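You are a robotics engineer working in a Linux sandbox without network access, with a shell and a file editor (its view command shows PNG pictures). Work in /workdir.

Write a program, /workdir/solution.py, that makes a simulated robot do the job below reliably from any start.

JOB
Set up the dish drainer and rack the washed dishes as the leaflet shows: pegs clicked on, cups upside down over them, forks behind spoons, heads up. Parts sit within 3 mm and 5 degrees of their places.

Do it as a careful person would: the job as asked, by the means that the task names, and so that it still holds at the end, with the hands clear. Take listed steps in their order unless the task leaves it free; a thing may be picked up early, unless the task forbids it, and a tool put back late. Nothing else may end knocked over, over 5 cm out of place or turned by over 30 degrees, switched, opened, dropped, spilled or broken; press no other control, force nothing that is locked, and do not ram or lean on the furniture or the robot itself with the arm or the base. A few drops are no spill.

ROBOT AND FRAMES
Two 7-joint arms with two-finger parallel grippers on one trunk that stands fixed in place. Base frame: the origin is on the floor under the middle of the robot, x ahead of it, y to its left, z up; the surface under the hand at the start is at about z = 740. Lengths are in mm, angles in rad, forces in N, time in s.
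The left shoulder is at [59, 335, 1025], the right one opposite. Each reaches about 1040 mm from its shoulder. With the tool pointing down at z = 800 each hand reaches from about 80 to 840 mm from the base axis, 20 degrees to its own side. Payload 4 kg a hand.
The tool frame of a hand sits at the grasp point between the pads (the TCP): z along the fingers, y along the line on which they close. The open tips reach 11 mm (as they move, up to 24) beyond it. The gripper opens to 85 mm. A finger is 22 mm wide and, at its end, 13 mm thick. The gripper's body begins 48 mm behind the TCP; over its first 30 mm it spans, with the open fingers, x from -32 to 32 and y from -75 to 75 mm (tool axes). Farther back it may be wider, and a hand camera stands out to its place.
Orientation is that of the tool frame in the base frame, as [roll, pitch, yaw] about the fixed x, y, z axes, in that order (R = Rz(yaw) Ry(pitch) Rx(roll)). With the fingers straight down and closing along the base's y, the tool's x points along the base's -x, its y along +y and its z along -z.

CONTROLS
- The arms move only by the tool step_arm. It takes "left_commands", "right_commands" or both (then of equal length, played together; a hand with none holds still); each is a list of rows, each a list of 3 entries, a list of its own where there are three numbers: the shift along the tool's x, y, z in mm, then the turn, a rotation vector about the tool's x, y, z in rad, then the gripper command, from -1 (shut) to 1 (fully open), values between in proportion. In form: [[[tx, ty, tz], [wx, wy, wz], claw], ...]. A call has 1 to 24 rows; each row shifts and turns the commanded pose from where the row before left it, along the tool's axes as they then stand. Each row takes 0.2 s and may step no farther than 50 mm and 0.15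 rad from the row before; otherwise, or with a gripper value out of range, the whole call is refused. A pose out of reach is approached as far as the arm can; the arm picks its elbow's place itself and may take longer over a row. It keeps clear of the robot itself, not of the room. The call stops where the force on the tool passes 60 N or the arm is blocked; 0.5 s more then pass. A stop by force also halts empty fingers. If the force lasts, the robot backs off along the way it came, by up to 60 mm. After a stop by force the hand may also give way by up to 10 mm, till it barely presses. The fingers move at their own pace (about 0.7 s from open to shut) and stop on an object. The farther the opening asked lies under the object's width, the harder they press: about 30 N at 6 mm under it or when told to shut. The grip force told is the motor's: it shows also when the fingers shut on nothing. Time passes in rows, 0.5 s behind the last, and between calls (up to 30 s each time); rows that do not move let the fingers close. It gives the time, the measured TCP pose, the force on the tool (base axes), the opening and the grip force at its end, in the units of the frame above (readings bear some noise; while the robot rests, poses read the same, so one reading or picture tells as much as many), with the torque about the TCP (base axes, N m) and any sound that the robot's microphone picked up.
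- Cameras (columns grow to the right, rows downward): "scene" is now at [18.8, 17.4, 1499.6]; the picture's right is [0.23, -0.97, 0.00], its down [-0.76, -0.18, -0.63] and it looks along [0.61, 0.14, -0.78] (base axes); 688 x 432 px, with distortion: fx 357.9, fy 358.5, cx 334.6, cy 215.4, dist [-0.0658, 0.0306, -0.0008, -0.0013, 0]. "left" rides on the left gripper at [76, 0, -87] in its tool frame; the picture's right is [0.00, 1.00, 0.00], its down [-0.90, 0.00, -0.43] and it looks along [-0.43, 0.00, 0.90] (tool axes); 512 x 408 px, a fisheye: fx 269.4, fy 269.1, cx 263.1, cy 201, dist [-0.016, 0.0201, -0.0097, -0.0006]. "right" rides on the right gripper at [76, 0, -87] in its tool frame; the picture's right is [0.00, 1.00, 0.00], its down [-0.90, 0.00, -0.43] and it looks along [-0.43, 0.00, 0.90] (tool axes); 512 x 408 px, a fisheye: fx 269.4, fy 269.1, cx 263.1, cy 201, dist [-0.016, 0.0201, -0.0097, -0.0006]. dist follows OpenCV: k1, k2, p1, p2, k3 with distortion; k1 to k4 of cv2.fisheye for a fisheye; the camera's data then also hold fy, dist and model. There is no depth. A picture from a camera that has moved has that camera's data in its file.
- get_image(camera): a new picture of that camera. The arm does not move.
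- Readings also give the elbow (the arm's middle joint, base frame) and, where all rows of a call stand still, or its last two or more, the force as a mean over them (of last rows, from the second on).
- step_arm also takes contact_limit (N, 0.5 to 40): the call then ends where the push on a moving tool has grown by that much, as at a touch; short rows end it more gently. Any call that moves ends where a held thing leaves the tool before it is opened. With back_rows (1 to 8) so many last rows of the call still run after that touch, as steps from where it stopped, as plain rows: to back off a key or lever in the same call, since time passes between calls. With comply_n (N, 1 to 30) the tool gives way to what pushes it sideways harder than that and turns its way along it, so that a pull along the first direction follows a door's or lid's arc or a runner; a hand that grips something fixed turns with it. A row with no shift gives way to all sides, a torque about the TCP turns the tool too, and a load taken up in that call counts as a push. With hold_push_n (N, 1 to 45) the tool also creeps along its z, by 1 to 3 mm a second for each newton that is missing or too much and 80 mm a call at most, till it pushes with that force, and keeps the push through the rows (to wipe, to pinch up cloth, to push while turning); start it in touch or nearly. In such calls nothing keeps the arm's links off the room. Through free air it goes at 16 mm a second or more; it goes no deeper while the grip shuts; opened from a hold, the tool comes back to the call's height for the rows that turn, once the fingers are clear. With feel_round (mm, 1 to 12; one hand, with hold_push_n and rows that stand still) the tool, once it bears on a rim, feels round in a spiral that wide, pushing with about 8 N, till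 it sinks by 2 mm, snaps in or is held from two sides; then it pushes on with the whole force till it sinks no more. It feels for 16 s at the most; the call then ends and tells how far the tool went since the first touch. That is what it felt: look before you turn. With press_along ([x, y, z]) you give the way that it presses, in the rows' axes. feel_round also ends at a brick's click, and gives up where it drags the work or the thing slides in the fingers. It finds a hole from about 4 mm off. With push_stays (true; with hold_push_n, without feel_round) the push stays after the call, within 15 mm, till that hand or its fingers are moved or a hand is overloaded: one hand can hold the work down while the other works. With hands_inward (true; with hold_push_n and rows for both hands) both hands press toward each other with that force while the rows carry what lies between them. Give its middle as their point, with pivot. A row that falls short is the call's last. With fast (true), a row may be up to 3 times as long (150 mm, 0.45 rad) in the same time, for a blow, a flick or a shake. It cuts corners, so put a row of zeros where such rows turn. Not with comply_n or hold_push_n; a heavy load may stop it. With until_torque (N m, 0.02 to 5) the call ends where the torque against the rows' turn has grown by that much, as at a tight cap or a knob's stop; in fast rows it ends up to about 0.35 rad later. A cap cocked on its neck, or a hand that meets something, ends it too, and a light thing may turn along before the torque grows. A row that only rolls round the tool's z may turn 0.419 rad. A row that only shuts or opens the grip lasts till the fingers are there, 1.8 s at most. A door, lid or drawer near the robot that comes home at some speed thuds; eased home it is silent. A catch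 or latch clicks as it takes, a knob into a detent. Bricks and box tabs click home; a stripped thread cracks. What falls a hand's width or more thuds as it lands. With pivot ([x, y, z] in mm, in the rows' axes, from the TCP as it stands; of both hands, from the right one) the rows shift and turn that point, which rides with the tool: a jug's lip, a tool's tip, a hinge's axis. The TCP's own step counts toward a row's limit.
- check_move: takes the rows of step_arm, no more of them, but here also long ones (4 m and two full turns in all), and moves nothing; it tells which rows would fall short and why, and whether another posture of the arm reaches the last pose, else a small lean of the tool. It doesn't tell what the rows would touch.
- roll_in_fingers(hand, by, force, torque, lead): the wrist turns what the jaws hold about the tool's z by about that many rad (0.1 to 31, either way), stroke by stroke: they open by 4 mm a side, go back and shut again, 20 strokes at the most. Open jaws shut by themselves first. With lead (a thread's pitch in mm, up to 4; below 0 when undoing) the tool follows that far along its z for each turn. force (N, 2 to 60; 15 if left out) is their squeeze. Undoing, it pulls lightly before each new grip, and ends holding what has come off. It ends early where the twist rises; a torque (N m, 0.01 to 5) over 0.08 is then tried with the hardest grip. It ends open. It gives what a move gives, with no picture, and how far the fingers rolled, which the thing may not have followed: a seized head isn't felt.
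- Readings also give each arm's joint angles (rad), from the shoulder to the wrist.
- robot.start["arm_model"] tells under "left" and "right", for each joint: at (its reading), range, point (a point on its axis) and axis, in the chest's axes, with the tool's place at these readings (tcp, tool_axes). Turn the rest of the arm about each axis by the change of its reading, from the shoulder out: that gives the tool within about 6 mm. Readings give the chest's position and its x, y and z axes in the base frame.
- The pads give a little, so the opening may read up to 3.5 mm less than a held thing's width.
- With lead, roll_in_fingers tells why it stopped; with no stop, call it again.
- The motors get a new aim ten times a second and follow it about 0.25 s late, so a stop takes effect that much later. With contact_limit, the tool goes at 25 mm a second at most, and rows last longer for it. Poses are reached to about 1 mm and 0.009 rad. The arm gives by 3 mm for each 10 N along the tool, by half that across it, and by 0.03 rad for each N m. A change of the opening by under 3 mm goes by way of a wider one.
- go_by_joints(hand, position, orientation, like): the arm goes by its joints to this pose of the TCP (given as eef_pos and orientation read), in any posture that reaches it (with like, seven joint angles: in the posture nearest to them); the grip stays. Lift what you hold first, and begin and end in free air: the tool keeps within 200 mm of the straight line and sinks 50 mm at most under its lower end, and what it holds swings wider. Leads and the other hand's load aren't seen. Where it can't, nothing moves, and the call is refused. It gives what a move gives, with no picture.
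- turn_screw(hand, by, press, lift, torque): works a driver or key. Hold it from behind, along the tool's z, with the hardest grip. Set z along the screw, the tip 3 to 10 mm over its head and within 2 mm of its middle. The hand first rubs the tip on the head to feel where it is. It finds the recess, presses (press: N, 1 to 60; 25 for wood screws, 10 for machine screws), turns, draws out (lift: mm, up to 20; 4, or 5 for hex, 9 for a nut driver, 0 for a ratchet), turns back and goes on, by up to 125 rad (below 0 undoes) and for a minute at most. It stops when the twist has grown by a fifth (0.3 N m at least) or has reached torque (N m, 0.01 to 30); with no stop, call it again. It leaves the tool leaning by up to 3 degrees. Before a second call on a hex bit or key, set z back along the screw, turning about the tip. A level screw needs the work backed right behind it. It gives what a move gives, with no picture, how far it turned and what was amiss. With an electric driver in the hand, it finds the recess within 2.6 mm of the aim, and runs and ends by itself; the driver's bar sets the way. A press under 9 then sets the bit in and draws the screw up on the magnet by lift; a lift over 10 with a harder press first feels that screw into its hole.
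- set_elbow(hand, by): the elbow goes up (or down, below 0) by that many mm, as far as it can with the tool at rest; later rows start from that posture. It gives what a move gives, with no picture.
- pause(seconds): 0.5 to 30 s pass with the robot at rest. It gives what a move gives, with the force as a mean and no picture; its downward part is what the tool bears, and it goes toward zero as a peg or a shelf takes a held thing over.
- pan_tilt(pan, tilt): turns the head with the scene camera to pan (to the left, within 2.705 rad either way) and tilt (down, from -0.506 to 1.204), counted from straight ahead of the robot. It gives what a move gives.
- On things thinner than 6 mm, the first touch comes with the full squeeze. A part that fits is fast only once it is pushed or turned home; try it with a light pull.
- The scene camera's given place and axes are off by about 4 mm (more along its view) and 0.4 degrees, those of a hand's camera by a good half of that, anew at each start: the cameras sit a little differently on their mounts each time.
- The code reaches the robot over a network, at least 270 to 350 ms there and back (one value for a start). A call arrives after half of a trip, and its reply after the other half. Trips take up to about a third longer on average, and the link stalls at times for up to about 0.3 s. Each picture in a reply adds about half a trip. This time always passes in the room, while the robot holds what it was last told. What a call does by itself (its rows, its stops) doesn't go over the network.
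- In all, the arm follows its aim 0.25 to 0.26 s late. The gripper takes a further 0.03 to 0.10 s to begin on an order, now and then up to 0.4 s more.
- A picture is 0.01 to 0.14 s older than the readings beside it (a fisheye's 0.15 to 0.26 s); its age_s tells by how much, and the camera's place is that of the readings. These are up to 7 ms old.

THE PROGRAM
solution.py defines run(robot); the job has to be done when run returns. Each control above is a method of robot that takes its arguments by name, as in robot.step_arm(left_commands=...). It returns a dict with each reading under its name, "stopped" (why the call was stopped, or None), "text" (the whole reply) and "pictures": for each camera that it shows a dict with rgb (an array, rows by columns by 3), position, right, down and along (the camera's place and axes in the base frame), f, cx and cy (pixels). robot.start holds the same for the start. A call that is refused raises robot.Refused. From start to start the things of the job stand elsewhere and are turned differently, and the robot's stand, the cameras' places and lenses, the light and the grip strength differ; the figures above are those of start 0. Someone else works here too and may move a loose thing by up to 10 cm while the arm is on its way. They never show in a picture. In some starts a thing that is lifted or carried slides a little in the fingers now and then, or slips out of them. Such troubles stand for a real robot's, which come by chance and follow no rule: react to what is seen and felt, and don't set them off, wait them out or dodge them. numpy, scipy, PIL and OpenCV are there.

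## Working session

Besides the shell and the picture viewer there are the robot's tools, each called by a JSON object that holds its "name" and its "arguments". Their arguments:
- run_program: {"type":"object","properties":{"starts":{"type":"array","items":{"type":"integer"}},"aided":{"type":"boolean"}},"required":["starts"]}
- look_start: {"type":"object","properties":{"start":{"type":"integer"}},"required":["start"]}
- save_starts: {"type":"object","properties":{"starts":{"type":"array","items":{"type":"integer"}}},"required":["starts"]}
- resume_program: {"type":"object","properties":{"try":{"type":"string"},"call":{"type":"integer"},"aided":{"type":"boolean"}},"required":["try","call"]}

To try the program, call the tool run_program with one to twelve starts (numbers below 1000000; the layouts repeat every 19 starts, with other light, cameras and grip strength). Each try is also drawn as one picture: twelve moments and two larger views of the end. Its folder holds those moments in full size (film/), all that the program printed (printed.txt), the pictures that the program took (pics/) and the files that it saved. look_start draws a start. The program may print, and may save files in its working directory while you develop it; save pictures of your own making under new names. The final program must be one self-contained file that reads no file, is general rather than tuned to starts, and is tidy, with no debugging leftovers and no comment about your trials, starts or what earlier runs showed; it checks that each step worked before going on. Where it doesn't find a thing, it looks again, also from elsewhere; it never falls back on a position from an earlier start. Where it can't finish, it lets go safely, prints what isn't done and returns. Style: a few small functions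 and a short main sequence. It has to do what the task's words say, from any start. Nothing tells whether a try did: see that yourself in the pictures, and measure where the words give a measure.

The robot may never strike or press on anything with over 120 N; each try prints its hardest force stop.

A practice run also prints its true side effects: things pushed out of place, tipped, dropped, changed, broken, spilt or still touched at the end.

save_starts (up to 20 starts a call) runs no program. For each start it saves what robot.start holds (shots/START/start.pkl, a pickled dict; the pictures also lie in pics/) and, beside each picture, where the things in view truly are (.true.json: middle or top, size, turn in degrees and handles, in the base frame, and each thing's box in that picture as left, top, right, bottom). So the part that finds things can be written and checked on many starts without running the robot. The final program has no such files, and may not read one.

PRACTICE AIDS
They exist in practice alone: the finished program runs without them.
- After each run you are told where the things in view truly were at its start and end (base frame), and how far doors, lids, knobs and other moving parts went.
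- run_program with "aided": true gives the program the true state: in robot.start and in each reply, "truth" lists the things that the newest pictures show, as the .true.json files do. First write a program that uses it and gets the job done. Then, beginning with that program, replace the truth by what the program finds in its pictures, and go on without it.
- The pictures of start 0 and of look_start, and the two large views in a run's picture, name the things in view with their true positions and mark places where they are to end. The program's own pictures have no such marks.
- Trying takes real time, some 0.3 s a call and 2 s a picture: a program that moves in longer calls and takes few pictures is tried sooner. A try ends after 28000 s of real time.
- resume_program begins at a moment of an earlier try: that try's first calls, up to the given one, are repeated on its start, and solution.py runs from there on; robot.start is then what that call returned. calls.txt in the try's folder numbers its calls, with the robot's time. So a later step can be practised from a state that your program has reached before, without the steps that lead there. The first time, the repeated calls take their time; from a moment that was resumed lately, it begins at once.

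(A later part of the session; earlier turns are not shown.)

```bash
cd /workdir; cat src/c_vision.py
```

```text
# ---------------------------------------------------------------- seeing

PLANAR = np.array([1, 1, 0, 0, 0, 1])
CUBE = 4.0
WORK_AREA = np.mgrid[150:1101:20, -700:801:20, 740:741].reshape(3, -1).T.astype(float)


def sample(image, pixels):
    pixels = np.asarray(pixels, np.float32)
    return cv2.remap(image, pixels[..., 0], pixels[..., 1], cv2.INTER_LINEAR, borderMode=cv2.BORDER_REPLICATE)


def camera_pose(data):
    return np.r_[np.transpose([data['right'], data['down'], data['along'], data['position']]), [[0, 0, 0, 1]]]


class Picture:
    """A camera's picture with its pose; hand is the (shape, pose) of the gripper that blocks its view."""

    def __init__(self, data, pose, hand=None):
        self.data, self.pose, self.hand = data, pose, hand
        self.size = np.array(data['rgb'].shape[1::-1])
        rgb = cv2.GaussianBlur(data['rgb'].astype(np.float32), (0, 0), 0.7) + 4
        red, green, blue = rgb.transpose(2, 0, 1)
        light = rgb.mean(2)
        warm, yellow = np.log(red / blue), np.log(green / np.sqrt(red * blue))
        wood = self.wood_colour(np.dstack([warm, yellow, light]))
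        self.cool, self.yellow, self.light = wood[0] - warm, yellow - wood[1], light / wood[2]
        self.level = cv2.GaussianBlur(light, (0, 0), 3) + 20
        whiteness = np.maximum(np.minimum(red, blue), 0.65 * wood[2])
        self.channels = np.dstack([light, light * self.cool, light * self.yellow.clip(-0.01), whiteness])

    def wood_colour(self, colours):
        pixels = self.project(WORK_AREA[(np.abs(WORK_AREA[:, :2] - (620, 50)) < (300, 480)).all(1)])
        seen = sample(colours, pixels[self.inside(pixels)][None])[0] if self.inside(pixels).any() else colours[0]
        wood = seen[(seen[:, 0] > 0.4) & (seen[:, 2] > 40)]
        return np.median(wood, axis=0) if len(wood) > 15 else np.array([0.58, 0.05, 110])

    @property
    def eye(self):
        return self.pose[:3, 3]

    def project(self, points, pose=None):
        x, y, z = np.moveaxis(moved(inv(self.pose if pose is None else pose), points), -1, 0)
        k = self.data['dist']
        if self.data['model'] == 'fisheye':
            radius = np.hypot(x, y) + 1e-9
            angle = np.arctan2(radius, z)
            scale = angle * np.polyval([k[3], k[2], k[1], k[0], 1], np.minimum(angle * angle, 1.7)) / radius
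            u, v = x * scale, y * scale
        else:
            x, y = x / np.maximum(z, 1), y / np.maximum(z, 1)
            square = np.minimum(x * x + y * y, 2.5)
            scale = np.polyval([k[4], k[1], k[0], 1], square)
            u = x * scale + 2 * k[2] * x * y + k[3] * (square + 2 * x * x)
            v = y * scale + 2 * k[3] * x * y + k[2] * (square + 2 * y * y)
        return np.stack([u * self.data['f'] + self.data['cx'], v * self.data['fy'] + self.data['cy']], -1)

    def point_at(self, pixel, near):
        """The point at the height of near that shows at the pixel."""
        point = np.array(near, float)
        for _ in range(3):
            at, *steps = self.project(point + [[0, 0, 0], [1, 0, 0], [0, 1, 0]])
            point[:2] += np.linalg.lstsq((steps - at).T, pixel - at, rcond=None)[0]
        return point

    def inside(self, pixels, border=4):
        within = ((pixels > border) & (pixels < self.size - 1 - border)).all(-1)
        if self.data['model'] == 'fisheye':
            within &= norm(pixels - (self.data['cx'], self.data['cy']), axis=-1) < 0.98 * self.data['f']
        return within

    def pixel_size(self, point):
        return norm(point - self.eye) / self.data['f']

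    def colour_map(self, colour):
        """How well each pixel, from 0 to 1, has the colour of a kind of thing."""
        if colour == 'beech':
            return ramp(self.yellow, 0.006, 0.022)
        foreign = ramp(self.cool, 0.12, 0.3)
        grey = ramp(self.cool, 0.6, 0.65) * ramp(-self.light, -1.6, -1.35)
        return {'foreign': foreign,
                'grey': grey * ramp(-self.cool, -0.9, -0.8) * ramp(self.light, 0.3, 0.5),
                'pale': foreign * (1 - grey) * ramp(self.light, 0.4, 0.6) * ramp(-self.cool, -0.9, -0.75),
                'white': foreign * ramp(self.light, 1.0, 1.4),
                'blue': np.maximum(ramp(self.cool, 0.75, 0.9), 0.8 * foreign * ramp(-self.light, -1.0, -0.8))
                * ramp(self.light, 0.25, 0.4)}[colour]

    @functools.lru_cache(maxsize=4)
    def contrast(self, colour):
        """The channels in which the edges of a thing of that colour stand out."""
        return self.channels * np.float32({'beech': [1, 0.7, 9, 0], 'white': [0, 0, 0, 1.3]}.get(colour, [0.7, 1, 0, 0]))

    @functools.lru_cache(maxsize=4)
    def gradients(self, colour):
        smooth = cv2.GaussianBlur(self.contrast(colour), (0, 0), 1.2)
        dy, dx = (part / self.level[..., None] for part in np.gradient(smooth, axis=(0, 1)))
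        return np.dstack([(dx * dx).sum(2), 2 * (dx * dy).sum(2), (dy * dy).sum(2)])

    def edginess(self, points, normals, colour):
        """For each row of points: how well they lie on edges that run across the normals."""
        tensor, (nx, ny) = sample(self.gradients(colour), self.project(points)), normals.T
        slope = np.sqrt((tensor * np.c_[nx * nx, nx * ny, ny * ny]).sum(2).clip(0))
        return (slope / (slope + 0.06)).mean(1)

    def silhouette(self, shape, pose):
        mask = np.zeros(self.size[::-1], np.uint8)
        corners = moved(pose, shape.corners)
        pixels = np.c_[self.project(corners).clip(-2000, 2000) * 16, (corners - self.eye) @ self.pose[:3, 2]].astype(np.int32)
        for solid in np.split(pixels, np.cumsum([len(solid) for solid in shape.solids])[:-1]):
            if solid[:, 2].min() > 0:
                cv2.fillConvexPoly(mask, cv2.convexHull(solid[:, :2].copy()), 1, shift=4)
        return mask

    def outline(self, shape, pose, others=(), spacing=2.5):
        """The model's edge points in view, their normals in the picture, and the share that is in view."""
        size = self.pixel_size(moved(pose, shape.middle))
        points, directions = shape.edges(moved(inv(pose), self.eye), spacing * size)
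        if shape is CUP.shape and pose[2, 2] > 0.9:  # its lower wall mirrors the table and has no edge
            points, directions = points[points[:, 2] > 40], directions[points[:, 2] > 40]
        points, directions = moved(pose, points), directions @ pose[:3, :3].T
        pixels = self.project(points)
        shown = self.inside(pixels)
        for other, where in [(thing.kind.shape, thing.pose) for thing in others]:
            towards, to_other = moved(pose, shape.middle) - self.eye, moved(where, other.middle) - self.eye
            nearest = towards * np.clip(to_other @ towards / (towards @ towards), 0, 1)
            if norm(to_other - nearest) < other.radius + shape.radius:
                shown &= ~other.hides(moved(inv(where), points), moved(inv(where), self.eye), -0.4)
        if self.hand:
            shown &= ~self.hand[0].hides(moved(inv(self.hand[1]), points), moved(inv(self.hand[1]), self.eye), 1.5)
        tangents = self.project(points + directions) - pixels
        shown &= norm(tangents, axis=1) * size > 0.2
        normals = tangents[:, ::-1] * (1, -1) / (norm(tangents, axis=1, keepdims=True) + 1e-9)
        return points[shown], normals[shown], shown.mean() if len(shown) else 0.0

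    def nearest_edges(self, pixels, normals, colour, reach):
        """How far along its normal each pixel lies from an edge, and how distinct that edge is."""
        steps = np.arange(-reach - 1, reach + 1.1, 0.5)
        profile = sample(self.contrast(colour), pixels[:, None] + steps[:, None] * normals[:, None])
        slope = norm(profile[:, 2:] - profile[:, :-2], axis=2) / sample(self.level, pixels[:, None])
        left, centre, right = slope[:, :-2], slope[:, 1:-1], slope[:, 2:]
        merit = np.sqrt(centre) * ((centre >= left) & (centre >= right)) * np.exp(-(steps[2:-2] / reach) ** 2)
        best = np.arange(len(pixels)), merit.argmax(1)
        fine = 0.25 * (left - right)[best] / np.minimum((left + right - 2 * centre)[best], -1e-6)
        return steps[2:-2][best[1]] + fine.clip(-0.5, 0.5), ramp(centre[best], 0.025, 0.07) * (merit[best] > 0)


@dataclass
class Fit:
    pose: np.ndarray
    match: float
    in_view: float


def nudged(pose, frame, vector):
    return frame @ twist(vector) @ inv(frame) @ pose


def search(picture, kind, start, frame, spans, others):
    """The pose on a grid around start (spans along and about the frame's axes) that lies best on edges."""
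    points, normals, _ = picture.outline(kind.shape, start, others, 4)
    if len(points) < 8:
        return start
    keep = np.linspace(0, len(points) - 1, min(len(points), 140)).astype(int)
    local = moved(inv(frame), points[keep])
    step = 1.6 * picture.pixel_size(points.mean(0))
    steps = np.r_[[step] * 3, [np.degrees(step / norm(local, axis=1).mean())] * 3]
    axes = [np.linspace(-span, span, 2 * int(min(span / size + 0.6, 14)) + 1) if span > size / 2 else [0.0]
            for span, size in zip(spans, steps)]
    offsets = np.array(list(itertools.product(*axes[:3])))
    best = -1, None
    for angles in itertools.product(*axes[3:]):
        places = moved(frame, moved(turn(*angles), local) + offsets[:, None])
        distance = norm(np.c_[offsets, np.tile(angles, (len(offsets), 1))] / np.maximum(spans, 1e-6), axis=1)
        scores = picture.edginess(places, normals[keep], kind.colour) - 0.015 * distance ** 2
        if scores.max() > best[0]:
            best = scores.max(), np.r_[offsets[scores.argmax()], angles]
    return nudged(start, frame, best[1])


def edge_misses(picture, kind, points, normals, frame, reach):
    """The points' distances from edges, how distinct these are, and how the distances change as the frame moves."""
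    pixels = picture.project(points)
    rates = [((picture.project(moved(nudged(np.eye(4), frame, 0.1 * axis), points)) - pixels) * normals).sum(1) * 10
             for axis in np.eye(6)]
    return *picture.nearest_edges(pixels, normals, kind.colour, reach), np.transpose(rates)


def refine(pictures, kind, pose, frame, slack, others):
    """Pulls the model onto the nearest edges; slack tells how freely it moves in each of the frame's axes."""
    total, stiffness = np.zeros(6), 1 / np.maximum(slack, 1e-4) ** 2
    for reach in (4, 3, 2, 2, 1.5, 1.5):
        outlines = [picture.outline(kind.shape, pose, others) for picture in pictures]
        misses = [edge_misses(picture, kind, points, normals, frame, reach)
                  for picture, (points, normals, _) in zip(pictures, outlines) if len(points) >= 8]
        if not misses:
            return Fit(pose, 0.0, 0.0)
        offsets, strength, rates = map(np.concatenate, zip(*misses))
        step = np.zeros(6)
        for _ in range(4):
            weights = min(1, 20 * len(misses) / len(rates)) * strength / (1 + ((offsets - rates @ step) / (0.3 * reach)) ** 2)
            step = np.linalg.solve(rates.T * weights @ rates + np.diag(stiffness),
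                                   rates.T * weights @ offsets - stiffness * total)
        total += step
        pose = nudged(pose, frame, step)
    match = (strength * ramp(-np.abs(offsets), -1.5, -0.8)).mean()
    return Fit(pose, match, np.mean([in_view for _, _, in_view in outlines]))


def track(picture, kind, pose, frame, spans, others):
    """Fits a thing that is expected at the pose, but may have moved within the spans."""
    stayed = refine([picture], kind, pose, frame, spans / np.where(spans > 1, 40, 3), others)
    start = search(picture, kind, pose, frame, spans * (spans > 1), others)
    slid = refine([picture], kind, start, frame, spans / 3, others)
    return slid if slid.match * min(slid.in_view / max(stayed.in_view, 0.01), 1) > stayed.match + 0.12 else stayed


def is_round(kind, pose):
    return kind in TURNED and abs(pose[2, 2]) > 0.95


def fit_standing(picture, kind, start, others, reach=12, angle=5):
    """Fits a thing that rests on a level surface."""
    frame = shift(*moved(start, kind.shape.middle))
    spans = PLANAR * np.repeat([reach, 0 if is_round(kind, start) else angle], 3)
    return refine([picture], kind, search(picture, kind, start, frame, spans, others), frame, spans, others)


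def best_reading(picture, kind, pose, others, reach, angle):
    """The best fit, and its kind, for a standing thing. From afar a fork looks like a spoon, and a cup alike both ways up."""
    readings = [(other, pose) for other in CUTLERY] if kind in CUTLERY else [(kind, pose)]
    if kind is CUP and is_round(kind, pose):
        readings.append((kind, pose @ CUP_OVER))
    fits = [(fit_standing(picture, kind, pose, others, reach, angle), kind) for kind, pose in readings]
    return max(fits, key=lambda item: item[0].match + 0.025 * (item[1] is kind))


def blobs(picture, kind, stances, wanted, unwanted):
    """Poses at which the kind's silhouette covers wanted pixels, with few unwanted ones round it."""
    found = []
    for (stance, headings), (x, y) in itertools.product(stances, WORK_AREA[(WORK_AREA[:, :2] % 120 < 20).all(1), :2]):
        middle = moved(stance, kind.shape.middle)
        centre = np.array([x, y, TABLE]) + middle
        half = int(min(80 / picture.pixel_size(centre), 150))
        u, v = picture.project(centre).round().astype(int)
        window = wanted[max(v - half, 0):max(v + half, 0), max(u - half, 0):max(u + half, 0)]
        if window.sum() * picture.pixel_size(centre) ** 2 < 0.3 * kind.shape.radius ** 2:
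            continue
        for yaw in np.arange(*headings, np.clip(900 // kind.shape.radius, 6, 20)):
            pose = shift(*centre) @ turn(z=yaw) @ shift(*-middle) @ stance
            scores = cover_scores(picture.silhouette(kind.shape, pose), wanted, unwanted, half)
            peaks = (scores > 0.3) & (scores == cv2.dilate(scores, np.ones((5, 5))))
            found += [(scores[row, column], pose, centre, (column - half, row - half))
                      for row, column in zip(*np.nonzero(peaks))]
    for _, pose, centre, offset in sorted(found, key=lambda item: -item[0]):
        yield shift(*(picture.point_at(picture.project(centre) + offset, centre) - centre)) @ pose


def cover_scores(mask, wanted, unwanted, half=0):
    """How well the mask covers a blob, for all shifts by up to half pixels."""
    around = cv2.dilate(mask, np.ones((7, 7), np.uint8))
    u, v, width, height = cv2.boundingRect(around)
    if mask.sum() < 12:
        return np.zeros((2 * half + 1, 2 * half + 1), np.float32)
    scores = 0
    for image, kernel, sign in ((wanted, mask, 1), (unwanted, around - mask, -1)):
        kernel = kernel[v:v + height, u:u + width].astype(np.float32)
        patch = cv2.getRectSubPix(image, (width + 2 * half, height + 2 * half), (u + (width - 1) / 2, v + (height - 1) / 2))
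        scores = scores + sign * cv2.matchTemplate(patch, kernel / max(kernel.sum(), 1), cv2.TM_CCORR)
    return scores


def overlap(first, second):
    points = moved(inv(first.pose) @ second.pose, second.kind.shape.skin)
    return first.kind.shape.distance(points) < -3.5 and not (first.kind is HOLDER and second.kind in CUTLERY)


def missing(group, things):
    return sum(kind.count for kind in group) - sum(thing.kind in group for thing in things)


def find_things(picture, kinds, things, mishaps=False):
    """Adds to things those of the kinds that are missing from it and show in the picture."""
    for group in kinds:
        colour = group[0].colour
        wanted = picture.colour_map(colour)
        unwanted = picture.colour_map(colour if colour == 'beech' else 'foreign')

        def explain(thing):
            unexplained = 1 - cv2.dilate(picture.silhouette(thing.kind.shape, thing.pose), np.ones((3, 3)))
            unwanted[:] *= unexplained
            if thing.kind is not DRAINER:
                wanted[:] *= unexplained
            elif colour == 'blue':
                wanted[:] *= np.maximum(unexplained, picture.cool > 0.8)

        if not missing(group, things):
            continue
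        for thing in things:
            explain(thing)
        lead, tried = group[0], []
        for pose in blobs(picture, lead, lead.stances + lead.mishaps * mishaps, wanted, unwanted):
            if not missing(group, things) or len(tried) > 12 * len(group):
                break
            if any(gap(pose, old)[0] < 12 and gap(pose, old)[1] < 20 for old in tried):
                continue
            if cover_scores(picture.silhouette(lead.shape, pose), wanted, unwanted).item() < 0.3:
                continue
            tried.append(pose)
            fit, kind = best_reading(picture, lead, pose, things, 8, 6)
            thing = Thing(kind, fit.pose)
            if fit.match > 0.5 and fit.in_view > 0.4 and not any(overlap(old, thing) for old in things):
                things.append(thing)
                explain(thing)


def coloured_space(pictures, kind, things, origin):
    """For a block of cubes over the table: how well each shows the kind's colour in all pictures.
    Known things, and patches too broad for the kind, count neither for nor against it."""
    points = np.moveaxis(np.mgrid[:100, :100, :40], 0, -1) * CUBE + origin
    space = np.ones(points.shape[:3])
    bodies = [(thing.kind.shape, thing.pose) for thing in things
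              if thing.kind is not DRAINER and (thing.kind is not REST or kind is RACK)]
    for picture in pictures:
        image = picture.colour_map(kind.colour)
        breadth = int((np.median(kind.shape.high - kind.shape.low) + 20) * 1.3 / picture.pixel_size(points[50, 50, 0]))
        unknown = cv2.morphologyEx(np.uint8(image > 0.4), cv2.MORPH_OPEN, np.ones((breadth | 1, breadth | 1)))
        for shape, pose in bodies + [picture.hand]:
            unknown |= picture.silhouette(shape, pose)
        image[cv2.dilate(unknown, np.ones((3, 3))) > 0] = 0.3
        pixels = picture.project(points).reshape(100, -1, 2)
        shown = np.where(picture.inside(pixels), sample(cv2.GaussianBlur(image, (0, 0), 1.2), pixels), 0.3)
        space *= 0.1 + 0.9 * shown.reshape(space.shape)
    return space ** (1.5 / len(pictures))


def climb(poses, points, score, sizes):
    """Moves each pose at random, by steps of the given sizes, wherever that raises the score of its points."""
    random, middle = np.random.default_rng(0), points.mean(0)
    radius, best = norm(points - middle, axis=1).mean(), np.full(len(poses), -np.inf)
    for size in np.r_[0, sizes]:
        trials, steps = poses.copy(), size * random.normal(size=(2, len(poses), 3))
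        trials[:, :3, :3] = Rotation.from_rotvec(steps[0] / radius).as_matrix() @ poses[:, :3, :3]
        trials[:, :3, 3] += (poses - trials)[:, :3, :3] @ middle + steps[1]
        scores = score(points @ trials[:, :3, :3].transpose(0, 2, 1) + trials[:, None, :3, 3])
        poses, best = np.where((scores > best)[:, None, None], trials, poses), np.maximum(scores, best)
    return poses[np.argsort(-best)]


def random_turns(kind, count, random):
    """Rotations for a thing that has fallen: most of them near a stance, with any heading, the others any way."""
    stances = random.choice([stance[:3, :3] for stance, _ in kind.stances + kind.mishaps], count)
    tilts = random.normal(size=(count, 3)) * random.choice([0.1, 0.25, 2], (count, 1))
    return spin(2, random.uniform(0, 2 * np.pi, count)) @ Rotation.from_rotvec(tilts).as_matrix() @ stances


def rough_poses(pictures, kind, point, things):
    """Different poses round the point in which the kind just fills a space that has its colour."""
    origin, shape = np.array([point[0] - 50 * CUBE, point[1] - 50 * CUBE, TABLE]), kind.shape
    space, random = coloured_space(pictures, kind, things, origin), np.random.default_rng(0)
    floored, around = np.pad(space, [(0, 0), (0, 0), (1, 0)]), random.uniform(shape.low - 9, shape.high + 9, (9000, 3))
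    points = np.r_[random.choice(shape.skin, 100), random.choice(around[np.abs(shape.distances(around) - 7) < 2], 100)]
    weights = np.repeat([0.01, -0.008], 100)

    def filling(places):
        index = ((places - origin) / CUBE + (0.5, 0.5, 1.5)).astype(int).clip(0, np.array(floored.shape) - 1)
        hover = np.abs(places[:, :100, 2].min(1) - TABLE)
        return floored[index[..., 0], index[..., 1], index[..., 2]] @ weights - 0.002 * hover

    odds = (space - gaussian_filter(space, shape.radius / 3 / CUBE, mode='nearest')).clip(0) ** 3
    odds = (odds * np.exp(-np.arange(40) * CUBE / shape.radius)).ravel() + 1e-9
    seeds = origin + CUBE * np.transpose(np.unravel_index(random.choice(space.size, 15000, p=odds / odds.sum()), space.shape))
    poses = np.tile(np.eye(4), (len(seeds), 1, 1))
    poses[:, :3, :3] = random_turns(kind, len(seeds), random)
    poses[:, :3, 3] = seeds - np.einsum('nij,nj->ni', poses[:, :3, :3], random.choice(shape.skin, len(seeds)))
    poses = climb(climb(poses, points, filling, [])[:400], points, filling, np.geomspace(shape.radius / 8, 0.7, 200))
    found, ends = [], np.outer([shape.low[2], shape.high[2]], (0, 0, 1))
    for pose in poses:
        if not any(norm(moved(pose, ends) - moved(old, ends), axis=1).max() < 8 + shape.radius / 10 and
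                   (kind in TURNED + CUTLERY or abs(pose[:3, 1] @ old[:3, 1]) > 0.9) for old in found):
            found.append(pose)
            yield pose


def settled(kind, pose, leeway=2):
    """The pose rolled level (or on edge) about the thing's own axis, and put exactly into a stance that it is nearly in."""
    if kind in TURNED or kind in CUTLERY and abs(pose[2, 2]) < 0.8:
        roll = np.degrees(np.arctan2(-pose[2, 1], -pose[2, 0]))
        pose = pose @ turn(z=roll + 90 * (kind in CUTLERY and abs(roll % 180 - 90) < 20))
    elif kind is HOLDER and pose[2, 0] > 0.7:
        pose = pose @ turn(z=180)
    middle = shift(*kind.shape.middle)
    for stance, _ in kind.stances + kind.mishaps:
        guess = turn(z=heading(pose) - heading(stance)) @ stance
        guess = shift(*(pose @ middle - guess @ middle)[:2, 3], TABLE) @ guess
        distance, angle = gap(guess @ middle, pose @ middle)
        if distance < leeway and angle < 2 * leeway:
            return guess
    return pose


def fit_freely(pictures, kind, pose, others):
    """Fits a thing in all its six freedoms to pictures from several sides."""
    pose = settled(kind, pose)
    views = [(picture, *picture.outline(kind.shape, pose, others, 7)[:2]) for picture in pictures]
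    views = [view for view in views if len(view[1]) > 4]

    def edginess(places):
        parts = np.split(places, np.cumsum([len(points) for _, points, _ in views]), axis=1)
        return sum(picture.edginess(part, normals, kind.colour) for (picture, _, normals), part in zip(views, parts))

    if len(views) < 2:
        return Fit(pose, 0.0, 0.0)
    points = moved(inv(pose), np.concatenate([points for _, points, _ in views]))
    pose = settled(kind, climb(np.tile(pose, (30, 1, 1)), points, edginess, np.geomspace(3, 0.5, 40))[0])
    return refine(pictures, kind, pose, shift(*moved(pose, kind.shape.middle)), np.full(6, 10), others)


def variants(kind, pose):
    """Poses that a fit may be a misreading of: in a stance near it, end for end, rolled over or slid along."""
    middle = shift(*kind.shape.middle)
    changes = [turn(x=180), shift(z=8), shift(z=-8)] + [turn(z=90)] * (kind in CUTLERY)
    return [settled(kind, pose, 10)] + [pose @ middle @ change @ inv(middle) for change in changes]


def find_fallen(pictures, kinds, point, things):
    """The thing of one of the kinds that rests round the point in whatever way, or None."""
    poses, found = itertools.islice(rough_poses(pictures, kinds[0], point, things), 10), []
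    for count in (2, 1, 0):
        for pose, kind in itertools.product(poses, kinds):
            fit = fit_freely(pictures, kind, pose, things)
            if fit.in_view > 0.3 and -4.5 < clearance([(kind.shape, settled(kind, fit.pose))], things) < 5:
                unlikely = kind is HOLDER and fit.pose[2, 2] < -0.9
                found.append((fit.match * fit.in_view ** 0.3 - 0.15 * unlikely, fit, kind))
        found.sort(key=lambda item: -item[0])
        poses = [pose for _, fit, kind in found[:count] for pose in variants(kind, fit.pose)]
    return next((Thing(kind, settled(kind, fit.pose), grain=1.0, fallen=True) for _, fit, kind in found if fit.match > 0.6), None)


def find_leaflet(picture, drainer):
    """The leaflet stands behind the drainer."""
    start = shift(*drainer.pose[:3, 3]) @ shift(210, 40)
    start = search(picture, LEAFLET, start, start, PLANAR * np.repeat([95, 18], 3), [])
    return fit_standing(picture, LEAFLET, start, [], 12, 3)


def stud_spot(picture, point):
    """The middle of the bright stud top that shows near the point, or None."""
    pixel, half = picture.project(point), int(9 / picture.pixel_size(point)) + 2
    for _ in range(2):
        if not picture.inside(pixel, half + 1):
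            return None
        u, v = np.mgrid[-half:half + 1, -half:half + 1] + pixel.round().astype(int)[:, None, None]
        patch = picture.data['rgb'][v, u].mean(2)
        floor = np.median(patch)
        if patch.max() < 1.35 * floor:
            return None
        weights = ramp((patch - floor) / (patch.max() - floor), 0.5, 0.8)
        pixel = np.array([np.average(u, weights=weights), np.average(v, weights=weights)])
    return pixel if patch.min() > 0.45 * floor else None


def stud_spots(picture, drainer):
    """Pairs of a stud's top in the drainer's frame and its pixel."""
    pose = fit_standing(picture, DRAINER, drainer.pose, [], 25, 3).pose
    tops = [np.array([x, y, STUD_TOP]) for x, y in STUDS]
    spots = [(top, stud_spot(picture, moved(pose, top))) for top in tops]
    return [(top, pixel) for top, pixel in spots if pixel is not None]
```

```bash
cd /workdir; cat src/d_arm.py src/e_plan.py
```

```text
# ---------------------------------------------------------------- the arms

UPPER_ARM, FOREARM, HAND = 420.8, 314.4, 309.5
TRUNK = 125.0
JOINT_LOW = np.array([-3.05, -2.19, -3.05, 0.04, -3.05, -2.04, -3.05])
JOINT_HIGH = np.array([3.05, 2.19, 3.05, 2.53, 3.05, 2.04, 3.05])
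DOWN = turn(x=180)


def hand_pose(point, azimuth, lean):
    """Fingers down at the point, leaning towards the azimuth, with the camera on that side."""
    return shift(*point) @ turn(z=azimuth) @ turn(y=-lean) @ DOWN


class Arm:
    def __init__(self, robot, side):
        self.robot, self.side = robot, side
        self.outward = 1 if side == 'left' else -1
        self.signs = np.array([-1, 1, 1, 1, 1, 1, 1] if side == 'left' else [1, 1, -1, 1, -1, 1, -1])
        self.shoulder = np.array(robot.start['chest position']) + (60, 330 * self.outward, 0)
        self.bias = np.zeros(3)
        self.claw, self.clicked, self.tried = 1.0, False, []
        self.load = self.held = self.grasp = None
        self.read(robot.start)
        self.camera = inv(self.pose) @ camera_pose(robot.start['pictures'][side])

    def read(self, reply):
        self.pose = shift(*(reply[f'{self.side}_eef_pos'] + self.bias))
        self.pose[:3, :3] = Rotation.from_euler('xyz', reply[f'{self.side}_orientation']).as_matrix()
        self.joints = np.array(reply[f'{self.side}_joint angles'])
        self.opening = reply[f'{self.side}_opening']
        self.force = np.array(reply[f'{self.side}_wrist_force'])
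        if self.load:
            self.load.pose = self.pose @ self.held
        return reply

    @property
    def shape(self):
        return hand_shape(int(np.clip(round(self.opening), 0, 85)))

    def tool_pose(self, joints):
        a = joints * self.signs
        upper = spin(2, a[0]) @ spin(1, a[1]) @ spin(2, a[2])
        fore = upper @ spin(1, a[3])
        pose = np.eye(4)
        pose[:3, :3] = fore @ spin(2, a[4]) @ spin(1, a[5]) @ spin(2, a[6] + np.pi)
        pose[:3, 3] = self.shoulder + UPPER_ARM * upper[:, 2] + FOREARM * fore[:, 2] + HAND * pose[:3, 2]
        return pose

    def postures(self, pose):
        """Joint angles for the pose, for several places of the elbow and both of the wrist, and their strain."""
        swivel = np.radians(np.arange(-75, 76, 15))
        wrist = pose[:3, 3] - HAND * pose[:3, 2] - self.shoulder
        reach = norm(wrist)
        along = wrist / reach
        up = np.array([0, 0, 1]) - along[2] * along
        aside = (np.outer(np.cos(swivel), up) + np.outer(np.sin(swivel), np.cross(along, up))) / norm(up)
        cosine = np.clip((UPPER_ARM ** 2 + reach ** 2 - FOREARM ** 2) / (2 * UPPER_ARM * reach), -1, 1)
        elbow = cosine * along + np.sqrt(1 - cosine ** 2) * aside
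        a = np.zeros((len(swivel), 7))
        a[:, 0], a[:, 1] = np.arctan2(elbow[:, 1], elbow[:, 0]), np.arccos(elbow[:, 2].clip(-1, 1))
        axes = spin(2, a[:, 0]) @ spin(1, a[:, 1])
        fore = np.einsum('nji,nj->ni', axes, wrist - UPPER_ARM * elbow)
        a[:, 2], a[:, 3] = np.arctan2(fore[:, 1], fore[:, 0]), np.arctan2(norm(fore[:, :2], axis=1), fore[:, 2])
        rest = (axes @ spin(2, a[:, 2]) @ spin(1, a[:, 3])).transpose(0, 2, 1) @ pose[:3, :3]
        a[:, 4], a[:, 5] = np.arctan2(rest[:, 1, 2], rest[:, 0, 2]), np.arccos(rest[:, 2, 2].clip(-1, 1))
        a[:, 6] = np.arctan2(-rest[:, 2, 1], rest[:, 2, 0])
        flipped = a * (1, 1, 1, 1, 1, -1, 1) - np.pi * np.sign(a) * (0, 0, 0, 0, 1, 0, 1)
        joints = np.r_[a, flipped] * self.signs
        margin = np.minimum(joints - JOINT_LOW, JOINT_HIGH - joints)
        strain = (np.tile(swivel, 2) ** 2 + 3 * (ramp(-margin / (.6, .4, .6, .45, .8, .5, .9), -1, 0) ** 2).sum(1)
                  + 4 * ramp(-joints[:, 3], -0.9, -0.2) ** 2 + 2 * ramp(-np.abs(joints[:, 5]), -0.45, 0) ** 2
                  + 2 * ramp(-self.outward * np.arctan2(wrist[1], wrist[0]), 0.5, 1.5))
        within_limits = (margin > (.1, .1, .1, .06, .2, .1, .2)).all(1) & (joints[:, 3] > 0.25)
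        return joints, np.where(within_limits & (norm((wrist + self.shoulder)[:2]) > TRUNK), strain, np.inf)

    def posture(self, poses, near=None, weight=0.1):
        """The easiest joint angles at the first pose from which the others are reached too, and their strain."""
        options = [self.postures(pose) for pose in poses]
        joints = options[0][0]
        strain = np.max([strain + 100 * (np.abs(other - joints).max(1) > 2) for other, strain in options], axis=0)
        near = self.joints if near is None else near
        strain = strain + weight * np.abs(joints - near).sum(1) + 2.5 * (joints[:, 5] * near[5] < 0)
        return joints[strain.argmin()], strain.min() if strain.min() < 100 else np.inf

    def joints_after(self, pose):
        """The joint angles with which a straight move to a pose nearby would end."""
        changes = (self.postures(pose)[0] - self.joints + np.pi) % (2 * np.pi) - np.pi
        return self.joints + changes[norm(changes, axis=1).argmin()]

    def step(self, rows, **options):
        reply = self.read(self.robot.step_arm(**{f'{self.side}_commands': rows}, **options))
        self.clicked |= 'snap' in reply['text']
        return reply

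    def row(self, way):
        """The command row of a shift in the base frame."""
        return [(way @ self.pose[:3, :3]).tolist(), [0, 0, 0], self.claw]

    @property
    def still(self):
        return self.row(np.zeros(3))

    def wait(self, count=1):
        self.step([self.still] * count)

    def glide(self, target, stride=30.0, touch=None):
        """Goes straight to the target; tells whether it was stopped on the way."""
        while True:
            total = untwist(inv(self.pose) @ target)
            count = int(max(norm(total[:3]) / stride, norm(total[3:]) / 6)) + 1
            rows = [[(turn(*-total[3:] * i / count)[:3, :3] @ total[:3] / count).tolist(),
                     np.radians(total[3:] / count).tolist(), self.claw] for i in range(count)]
            rows.append(self.still)
            stopped = self.step(rows[:24], **({'contact_limit': touch} if touch else {}))['stopped']
            if stopped or len(rows) <= 25:
                return bool(stopped)

    def go(self, target, stride=30.0, within=2.5, touch=None):
        """Goes straight to the target through free air."""
        for attempt in range(3):
            if self.glide(between(self.pose, target, 0.7) if attempt else target, stride, touch):
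                raise Trouble(f'the {self.side} hand was stopped on its way')
            distance, angle = gap(self.pose, target)
            if distance < within and angle < 1:
                return
        if distance > 4 or angle > 2:
            raise Shortfall(f'the {self.side} hand fell short')

    def swing(self, pose, joints, splits=3):
        """Goes to the pose by the joints; where the robot finds no way, in shorter parts, and these straight at last."""
        angles = Rotation.from_matrix(pose[:3, :3]).as_euler('xyz')
        try:
            reply = self.robot.go_by_joints(hand=self.side, position=(pose[:3, 3] - self.bias).tolist(),
                                            orientation=angles.tolist(), like=joints.tolist())
        except self.robot.Refused:
            if not splits:
                return self.go(pose)
            halfway = (self.joints + joints) / 2
            self.swing(self.tool_pose(halfway), halfway, splits - 1)
            return self.swing(pose, joints, splits - 1)
        if self.read(reply)['stopped']:
            raise Trouble(f'the {self.side} arm was stopped: {reply["stopped"]}')

    def jaws(self, opening):
        self.claw = float(np.clip(opening / 42.5 - 1, -1, 1))
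        self.wait()

    def open_for(self, grasp):
        self.grasp = grasp
        self.jaws(grasp.opening)

    def look(self):
        data = self.robot.get_image(camera=self.side)['pictures'][self.side]
        return Picture(data, self.pose @ self.camera, (self.shape, self.pose))


# ---------------------------------------------------------------- planning

BACK_OFF = 45.0
OVERHEAD = 90.0


def clearance(bodies, things, limit=40.0):
    """The least distance of the bodies, each a (shape, pose), from the table and the things."""
    points = np.concatenate([moved(pose, shape.skin) for shape, pose in bodies])
    least = min(limit, points[:, 2].min() - TABLE)
    for thing in things:
        near = ((points - thing.middle) ** 2).sum(1) < (thing.kind.shape.radius + max(least, 0)) ** 2
        if near.any():
            least = min(least, thing.kind.shape.distance(moved(inv(thing.pose), points[near]), max(least, 0.1)))
    return least


def bodies_at(arm, pose):
    return [(arm.shape, pose)] + ([(arm.load.kind.shape, pose @ arm.held)] if arm.load else [])


def height_of(bodies):
    return min(moved(pose, shape.corners)[:, 2].min() for shape, pose in bodies) - TABLE


def raised(arm, pose, height, give=None):
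    """The pose higher up, and nearer to the shoulder (by give at most) where the arm's reach asks for that."""
    wrist = moved(pose, (0, 0, -HAND)) + (0, 0, height) - arm.shoulder
    spread = norm(wrist[:2])
    inward = np.clip(spread - np.sqrt(max(690 ** 2 - wrist[2] ** 2, 0)), 0, give or 0.7 * max(height - 40, 0))
    return shift(*-wrist[:2] / spread * inward, height) @ pose


def is_clear(arm, start, end, things, slack=2):
    """Whether the straight way is free, or at least not tighter than its start by more than the slack."""
    distance, angle = gap(start, end)
    length, done = distance + 4 * angle, 0.0
    room = clearance(bodies_at(arm, start), things)
    least = min(room, 8) - slack
    while done < length and room > least:
        done = min(done + max(room, 5), length)
        room = clearance(bodies_at(arm, between(start, end, done / length)), things)
    return room > least


def route(arm, target, joints, things):
    """Free poses over the hand and over the target, between which the arm can swing by its joints."""
    @functools.cache
    def escape(end, slack, height, inward):
        pose, near = (target, joints) if end else (arm.pose, arm.joints)
        towards = (arm.shoulder - pose[:3, 3])[:2]
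        top = shift(*towards / norm(towards) * inward) @ raised(arm, pose, height)
        top_joints, strain = arm.posture([top], near, 3)
        if (strain < np.inf and height_of(bodies_at(arm, top)) > OVERHEAD - 1
                and clearance(bodies_at(arm, top), things) > 25 and is_clear(arm, pose, top, things, slack)):
            return top, top_joints if end else arm.joints_after(top) if height or inward else arm.joints

    def free(first, last):
        for share in np.linspace(0, 1, int(np.abs(last - first).max() / 0.1) + 3)[1:-1]:
            bodies, margin = bodies_at(arm, arm.tool_pose(first + share * (last - first))), 25 * np.sin(np.pi * share)
            if height_of(bodies) < OVERHEAD - 10 or clearance(bodies, things, 50) < 20 + margin:
                return False
        return True

    offsets = list(itertools.product((0, 30, 60, 100, 150, 220), (0, 70, 160)))
    pairs = sorted(itertools.product(offsets, repeat=2), key=lambda pair: sum(pair[0] + pair[1]))
    for slack, (first, last) in itertools.product((2, 6, 12), pairs):
        rise, fall = escape(0, slack, *first), escape(1, slack, *last)
        if rise and fall and free(rise[1], fall[1]):
            return *rise, *fall
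    raise Trouble(f'no free way for the {arm.side} arm')


def travel(arm, target, things, near=None):
    """Takes the hand, with what it holds, over the things to the target, in a posture near the given one."""
    things = [thing for thing in things if thing is not arm.load]
    joints, strain = arm.posture([target]) if near is None else arm.posture([target], near, 3)
    if strain == np.inf:
        raise Trouble(f"out of the {arm.side} arm's reach")
    distance, angle = gap(arm.pose, target)
    if distance < 100 and angle < 25 and np.abs([joints, joints if near is None else near] - arm.joints).max(1).min() < 0.7:
        if is_clear(arm, arm.pose, target, things) or is_clear(arm, target, arm.pose, things):
            return arm.go(target)
    rise, rise_joints, fall, fall_joints = route(arm, target, joints, things)
    try:
        if gap(arm.pose, rise)[0] > 1:
            arm.go(rise, within=6)
    except Shortfall:
        if height_of(bodies_at(arm, arm.pose)) < OVERHEAD - 10:
            raise
    if np.abs(arm.joints - rise_joints).max() > 1:
        return travel(arm, target, things, near)
    arm.swing(fall, fall_joints)
    if gap(fall, target)[0] > 1:
        arm.go(target)


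@dataclass(eq=False)
class Grasp:
    """The tool's pose on a thing, the thing's width there, and the openings before and after holding it.
    settling is how the tool's pose on the thing changes as the fingers squeeze."""
    pose: np.ndarray
    width: float
    opening: float
    release: float
    cost: float = 0.0
    settling: np.ndarray = field(default_factory=shift)

    @property
    def taking(self):
        return hand_shape(self.opening, self.width)

    @property
    def leaving(self):
        return hand_shape(self.release, self.width)


def pinch(frame, inset, width, opening, release, cost=0.0):
    """A grasp with the finger tips inset mm beyond the origin of the frame."""
    return Grasp(frame @ shift(z=inset - finger_tip(width)), width, opening, release, cost)


def rim_pinch(lean, side, cost=0.0):
    """A grasp on a plate's rim, which turns in the fingers till it lies flat on the pads."""
    before, after = (hand_pose((-58, 0, 19), 0, angle) @ turn(z=side) for angle in (lean, 61.5))
    return replace(pinch(before, 5, 4, 15, 12, cost), settling=after @ shift(z=-5.5) @ inv(before))


def usual_grasps(kind):
    if kind is RACK:
        return [pinch(hand_pose((-32, 0, 58), 0, lean), 14, 69, 82, 78, abs(lean - 20) / 60) for lean in (10, 20, 30, 40)]
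    if kind is HOLDER:
        outside = [pinch(hand_pose((0, -lean / 3, 62), 90, lean), 14, 58, 80, 68, abs(lean) / 40)
                   for lean in (-30, -15, 0, 15, 30, 45, 55)]
        dividers = [pinch(hand_pose((-13.75, 0, 78), 0, lean) @ shift(x=11 - 10.5 * np.cos(np.radians(lean))),
                          10.5 * np.sin(np.radians(lean)), 38, 54, 50, 3) for lean in (35, 45)]
        return outside + dividers
    if kind is PEG:
        return [pinch(hand_pose((0, 0, 36), 0, lean), 13, 14.5, 32, 26, abs(lean) / 20) for lean in (0, 15, 30)]
    if kind is PLATE:
        return [rim_pinch(50, side) for side in (90, -90)]
    if kind is CUP:
        base = [pinch(turn(x=180) @ hand_pose((0, 0, -16), 0, lean), 13, 51, 74, 63, abs(lean - 20) / 30)
                for lean in (0, 15, 30, 45)]
        return base + [pinch(hand_pose((0, 0, 58), 0, lean), 12, 57, 78, 74, lean / 30) for lean in (0, 20)]
    return [pinch(hand_pose((depth, 0, 90), 0, lean), 0, 11.4, 28, 18, abs(lean - 70) / 10 + 2 - depth)
            for lean in (65, 70, 75) for depth in (1.5, -1.5)]


def awkward_grasps(kind):
    """More grasps, for things that have fallen over or lie close to others."""
    if kind is RACK:
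        return [pinch(hand_pose((-32, 0, 58), 0, lean), 14, 69, 82, 78, 3) for lean in (-20, -5, 55, 70)]
    if kind is HOLDER:
        lying = [pinch(inv(HOLDER_LYING) @ hand_pose((0, 17, 44), 90, lean), 4, 78, 85, 85, 3) for lean in (-30, 0, 30)]
        return lying + [pinch(hand_pose((0, -37, 50), 90, lean), 14, 58, 80, 68, 3) for lean in (70, 90)]
    if kind is PEG:
        low = [pinch(hand_pose((0, 0, z), 0, lean), inset, 14.5, 28, 24, 3 - inset / 4)
               for z, lean, inset in ((36, 45, 6), (32, 62, 0.5), (32, 72, 2), (32, 95, 5))]
        tight = [pinch(hand_pose((0, 0, z), 0, 95), 5, 14, opening, 22, 5) for z, opening in ((48, 20), (22, 23))]
        return low + tight + [pinch(inv(PEG_LYING) @ hand_pose((0, y, 2), azimuth, 0), 0, 60, 70, 68, 5)
                              for y in (-6, 6) for azimuth in (84, 96)]
    if kind is PLATE:
        return [rim_pinch(lean, 90, 3) for lean in (42, 60)]
    if kind is CUP:
        return [pinch(turn(x=180) @ hand_pose((0, 0, -20), 0, 60), 10, 51, 70, 63, 3),
                pinch(hand_pose((0, 0, 58), 0, 85), 12, 57, 78, 74, 3)]
    on_edge = [pinch(hand_pose((0, 0, z), 90, 90), 2, 8, 18, 16, 5) for z in (65, 40, 15)]
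    return on_edge + [pinch(hand_pose((depth, 0, z), 0, lean), 0, 11.4, 20, 17, 4) for z, lean, depth in
                      ((90, 75, -0.5), (90, 60, -2.5), (90, 90, 2), (65, 90, 2), (40, 90, 2), (15, 90, 2))]


@functools.lru_cache(maxsize=None)
def grasps_of(kind, awkward):
    if not awkward:
        return usual_grasps(kind)
    grasps = grasps_of(kind, False) + awkward_grasps(kind)
    return grasps + [replace(grasp, pose=grasp.pose @ turn(z=180), cost=grasp.cost + 3) for grasp in grasps]


def symmetries(kind):
    return [turn(z=angle) for angle in range(0, 360, 15 if kind in TURNED else 180)]


@dataclass
class Hold:
    """A way to have the hand at a thing: its pose, the joints there and the cost."""
    pose: np.ndarray = None
    joints: np.ndarray = None
    cost: float = np.inf


def best_hold(arm, kind, pose, grip, hand, things, lift=70.0, least=0.5):
    """The easiest way to have the hand at grip on a thing at the pose, in reach and clear, also backed off or raised."""
    options = []
    if kind in CUTLERY:
        things = [thing for thing in things if not (thing.placed and thing.kind in CUTLERY)]
    for tool in [pose @ symmetry @ grip for symmetry in symmetries(kind)]:
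        wrist = moved(tool, (0, 0, -HAND))
        if norm(wrist - arm.shoulder) < UPPER_ARM + FOREARM and wrist[2] > TABLE + 90 and height_of([(hand, tool)]) > 0:
            path = [tool, tool @ shift(z=-BACK_OFF), raised(arm, tool, lift)]
            options.append((Hold(tool, *arm.posture(path, weight=0.02)), path))
    best = Hold()
    for hold, path in sorted(options, key=lambda option: option[0].cost):
        if hold.cost >= best.cost:
            break
        room = 20.0
        for tool in [path[0]] + [between(path[0], end, share) for end in path[1:] for share in (0.3, 0.6, 1)]:
            room = min(room, clearance([(hand, tool)], things, room))
            if room < least:
                break
        else:
            hold.cost += 16 / (room + 2) - 16 / 22
            best = min(best, hold, key=lambda option: option.cost)
    return best


@dataclass
class Plan:
    """An arm takes a thing with a grasp. It sets it down at a stop, or hands it over there, or goes to the goal."""
    cost: float = np.inf
    thing: Thing = None
    arm: Arm = None
    grasp: Grasp = None
    stop: np.ndarray = None
    taker: tuple = None


def hand_as_thing(shape, pose):
    return Thing(Kind('hand', 0, '', shape, []), pose)


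def costs_at(ways, kind, pose, things, taking):
    """The cost of each way, an (arm, grasp), to take or to leave a thing at the pose; hopeless ways are left out.
    A way that has been tried more than once for the same place costs more."""
    costs = {(arm, grasp): best_hold(arm, kind, pose, grasp.pose, grasp.taking if taking else grasp.leaving, things).cost
             + grasp.cost / 2 + 2 * max(arm.tried.count(grasp) - 1, 0) for arm, grasp in ways}
    return dict(sorted(((way, cost) for way, cost in costs.items() if cost < np.inf), key=lambda item: item[1]))


def direct_plan(thing, picks, puts):
    return min([Plan(picks[way] + puts[way], thing, *way) for way in picks if way in puts] + [Plan()],
               key=lambda plan: plan.cost)


def handover_plan(thing, picks, puts, things, spot):
    """One hand holds the thing level over the spot, and the other takes it from there."""
    best = Plan()
    for (giver, first), (taker, second) in itertools.product(list(picks)[:5], list(puts)[:8]):
        if giver is taker or first.pose[:3, 2] @ second.pose[:3, 2] > 0.1:
            continue
        for height in (200, 260, 320):
            cost = picks[giver, first] + puts[taker, second] + 4 + height / 150
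            stop = shift(*spot[:2], TABLE + height) @ turn(x=90 * taker.outward * np.sign(second.pose[2, 2]))
            give = best_hold(giver, thing.kind, stop, first.pose, first.leaving, things, 0, 15) if cost < best.cost else Hold()
            if give.cost < np.inf:
                others = things + [hand_as_thing(first.leaving, give.pose)]
                cost += (give.cost + best_hold(taker, thing.kind, stop, second.pose, second.taking, others, 0).cost) / 3
                best = min(best, Plan(cost, thing, giver, first, stop, (taker, second)), key=lambda plan: plan.cost)
    return best


def free_stands(scene, thing, near):
    """Free poses to let the thing go in, spot by spot: where its like stood at first, then on the table near a point."""
    kind, others = thing.kind, scene.others(thing)
    stances = kind.stances + kind.mishaps
    if kind in CUTLERY:
        stances = [(shift(z=4) @ FLAT, FULL_TURN), (ON_REST @ turn(z=45), FULL_TURN)]
    homes = ([home.pose] for home in sorted(scene.homes, key=lambda home: norm(home.middle - near))
             if home.kind in group_of(kind))
    spots = ([shift(*spot) @ turn(z=yaw) @ stance for stance, headings in stances for yaw in range(*headings, 45)]
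             for spot in sorted(scene.spots, key=lambda spot: norm(spot - near)))
    for poses in itertools.chain(homes, spots):
        if free := [pose for pose in poses if clearance([(kind.shape, shift(z=17) @ pose)], others, 17) > 15]:
            yield free


def stopover_plan(scene, thing, picks, puts, away=0.0):
    """Sets the thing down on a free spot, at least so far away, from where it can be taken to the goal."""
    best, kind, things = Plan(), thing.kind, scene.others(thing)
    stands = free_stands(scene, thing, (thing.middle + (1040, 0, 1480)) / 3)
    stands = (stops for stops in stands if gap(stops[0], thing.pose)[0] >= away)
    for stops in itertools.islice(stands, 40 if picks else 0):
        for stop in stops:
            leave = costs_at(list(picks)[:4], kind, stop, things, False)
            take = costs_at(puts, kind, stop, things, True) if leave else {}
            if take:
                first, second = direct_plan(thing, picks, leave), direct_plan(thing, take, puts)
                plan = Plan(first.cost + second.cost + 3, thing, first.arm, first.grasp, stop)
                best = min(best, plan, key=lambda option: option.cost)
        if best.cost < np.inf:
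            break
    return best


def plan_for(scene, candidates, goal):
    """The easiest way to get one of the candidates to the goal; harder ways are only weighed if need be."""
    kind, spot = candidates[0].kind, moved(scene.the(DRAINER).pose, (-170, 0, 0)) * (1, 0.5, 1)

    def rounds():
        for awkward in (False, True):
            ways = list(itertools.product(scene.arms, grasps_of(kind, awkward)))
            puts = costs_at(ways, kind, goal, scene.others(*candidates), False)
            starts = [(thing, costs_at(ways, kind, thing.pose, scene.others(thing), True)) for thing in candidates]
            yield [direct_plan(thing, picks, puts) for thing, picks in starts], 9 + 3 * awkward
            yield [handover_plan(thing, picks, puts, scene.others(thing), spot) for thing, picks in starts], 14
        yield [stopover_plan(scene, thing, picks, puts) for thing, picks in starts], np.inf

    best = Plan()
    for plans, good_enough in rounds():
        best = min([best] + plans, key=lambda plan: plan.cost)
        if best.cost < good_enough:
            return best
    return None


def clearing_plan(scene, blocked):
    """Sets down elsewhere a neighbour that touches the blocked thing or keeps the hand from it."""
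    def room(thing):
        return blocked.kind.shape.distance(moved(inv(blocked.pose) @ thing.pose, thing.kind.shape.skin))

    def picks_of(thing, *without):
        ways = itertools.product(scene.arms, grasps_of(thing.kind, True))
        return costs_at(ways, thing.kind, thing.pose, scene.others(thing, *without), True)

    for thing in sorted(scene.loose(), key=room):
        if thing is not blocked and (room(thing) < 10 or room(thing) < 50 and picks_of(blocked, thing)):
            picks = picks_of(thing)
            plan = stopover_plan(scene, thing, picks, picks, away=170)
            if plan.thing:
                return plan
    return None


def slides(scene, blocked):
    """Pieces of cutlery round the blocked one, each with a free slide; those that make most room by the handle first."""
    options = []
    for thing in [piece for piece in scene.loose(blocked.middle, 100) if piece.kind in CUTLERY]:
        skin, others = moved(thing.pose, thing.kind.shape.skin), scene.others(thing)
        handle = skin[thing.kind.shape.skin[:, 2] < 100]

        def rooms(points, things):
            return np.array([other.kind.shape.distance(moved(inv(other.pose), points), 22) for other in things])

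        for way in np.r_[ring(14, 0, count=12), ring(26, 0, count=12)]:
            before, *later = (rooms(skin + share * way, others) for share in (0, 0.3, 0.6, 1))
            if (later > before.clip(None, 2) - 2).all() and norm(scene.spots - thing.middle - way, axis=1).min() < 45:
                neighbours = scene.others(thing, scene.the(REST))
                gain = (rooms(handle + way, neighbours) - rooms(handle, neighbours)).sum()
                options.append((gain - norm(way) / 20, thing, way))
    return [option[1:] for option in sorted(options, key=lambda option: -option[0]) if option[0] > 0]


def finger_on(scene, thing):
    """The arm and the hold with which the shut fingers touch a piece of cutlery from above."""
    along = np.degrees(np.arctan2(thing.pose[1, 2], thing.pose[0, 2]))
    tips = [hand_pose(thing.middle + (0, 0, 3), azimuth, 0) @ shift(y=aside, z=-finger_tip(0))
            for azimuth in (along, along + 180) for aside in (-4, 0, 4)]
    return min([(arm, best_hold(arm, thing.kind, thing.pose, inv(thing.pose) @ tip, hand_shape(0), scene.others(thing)))
                for arm in scene.arms for tip in tips], key=lambda option: option[1].cost)
```

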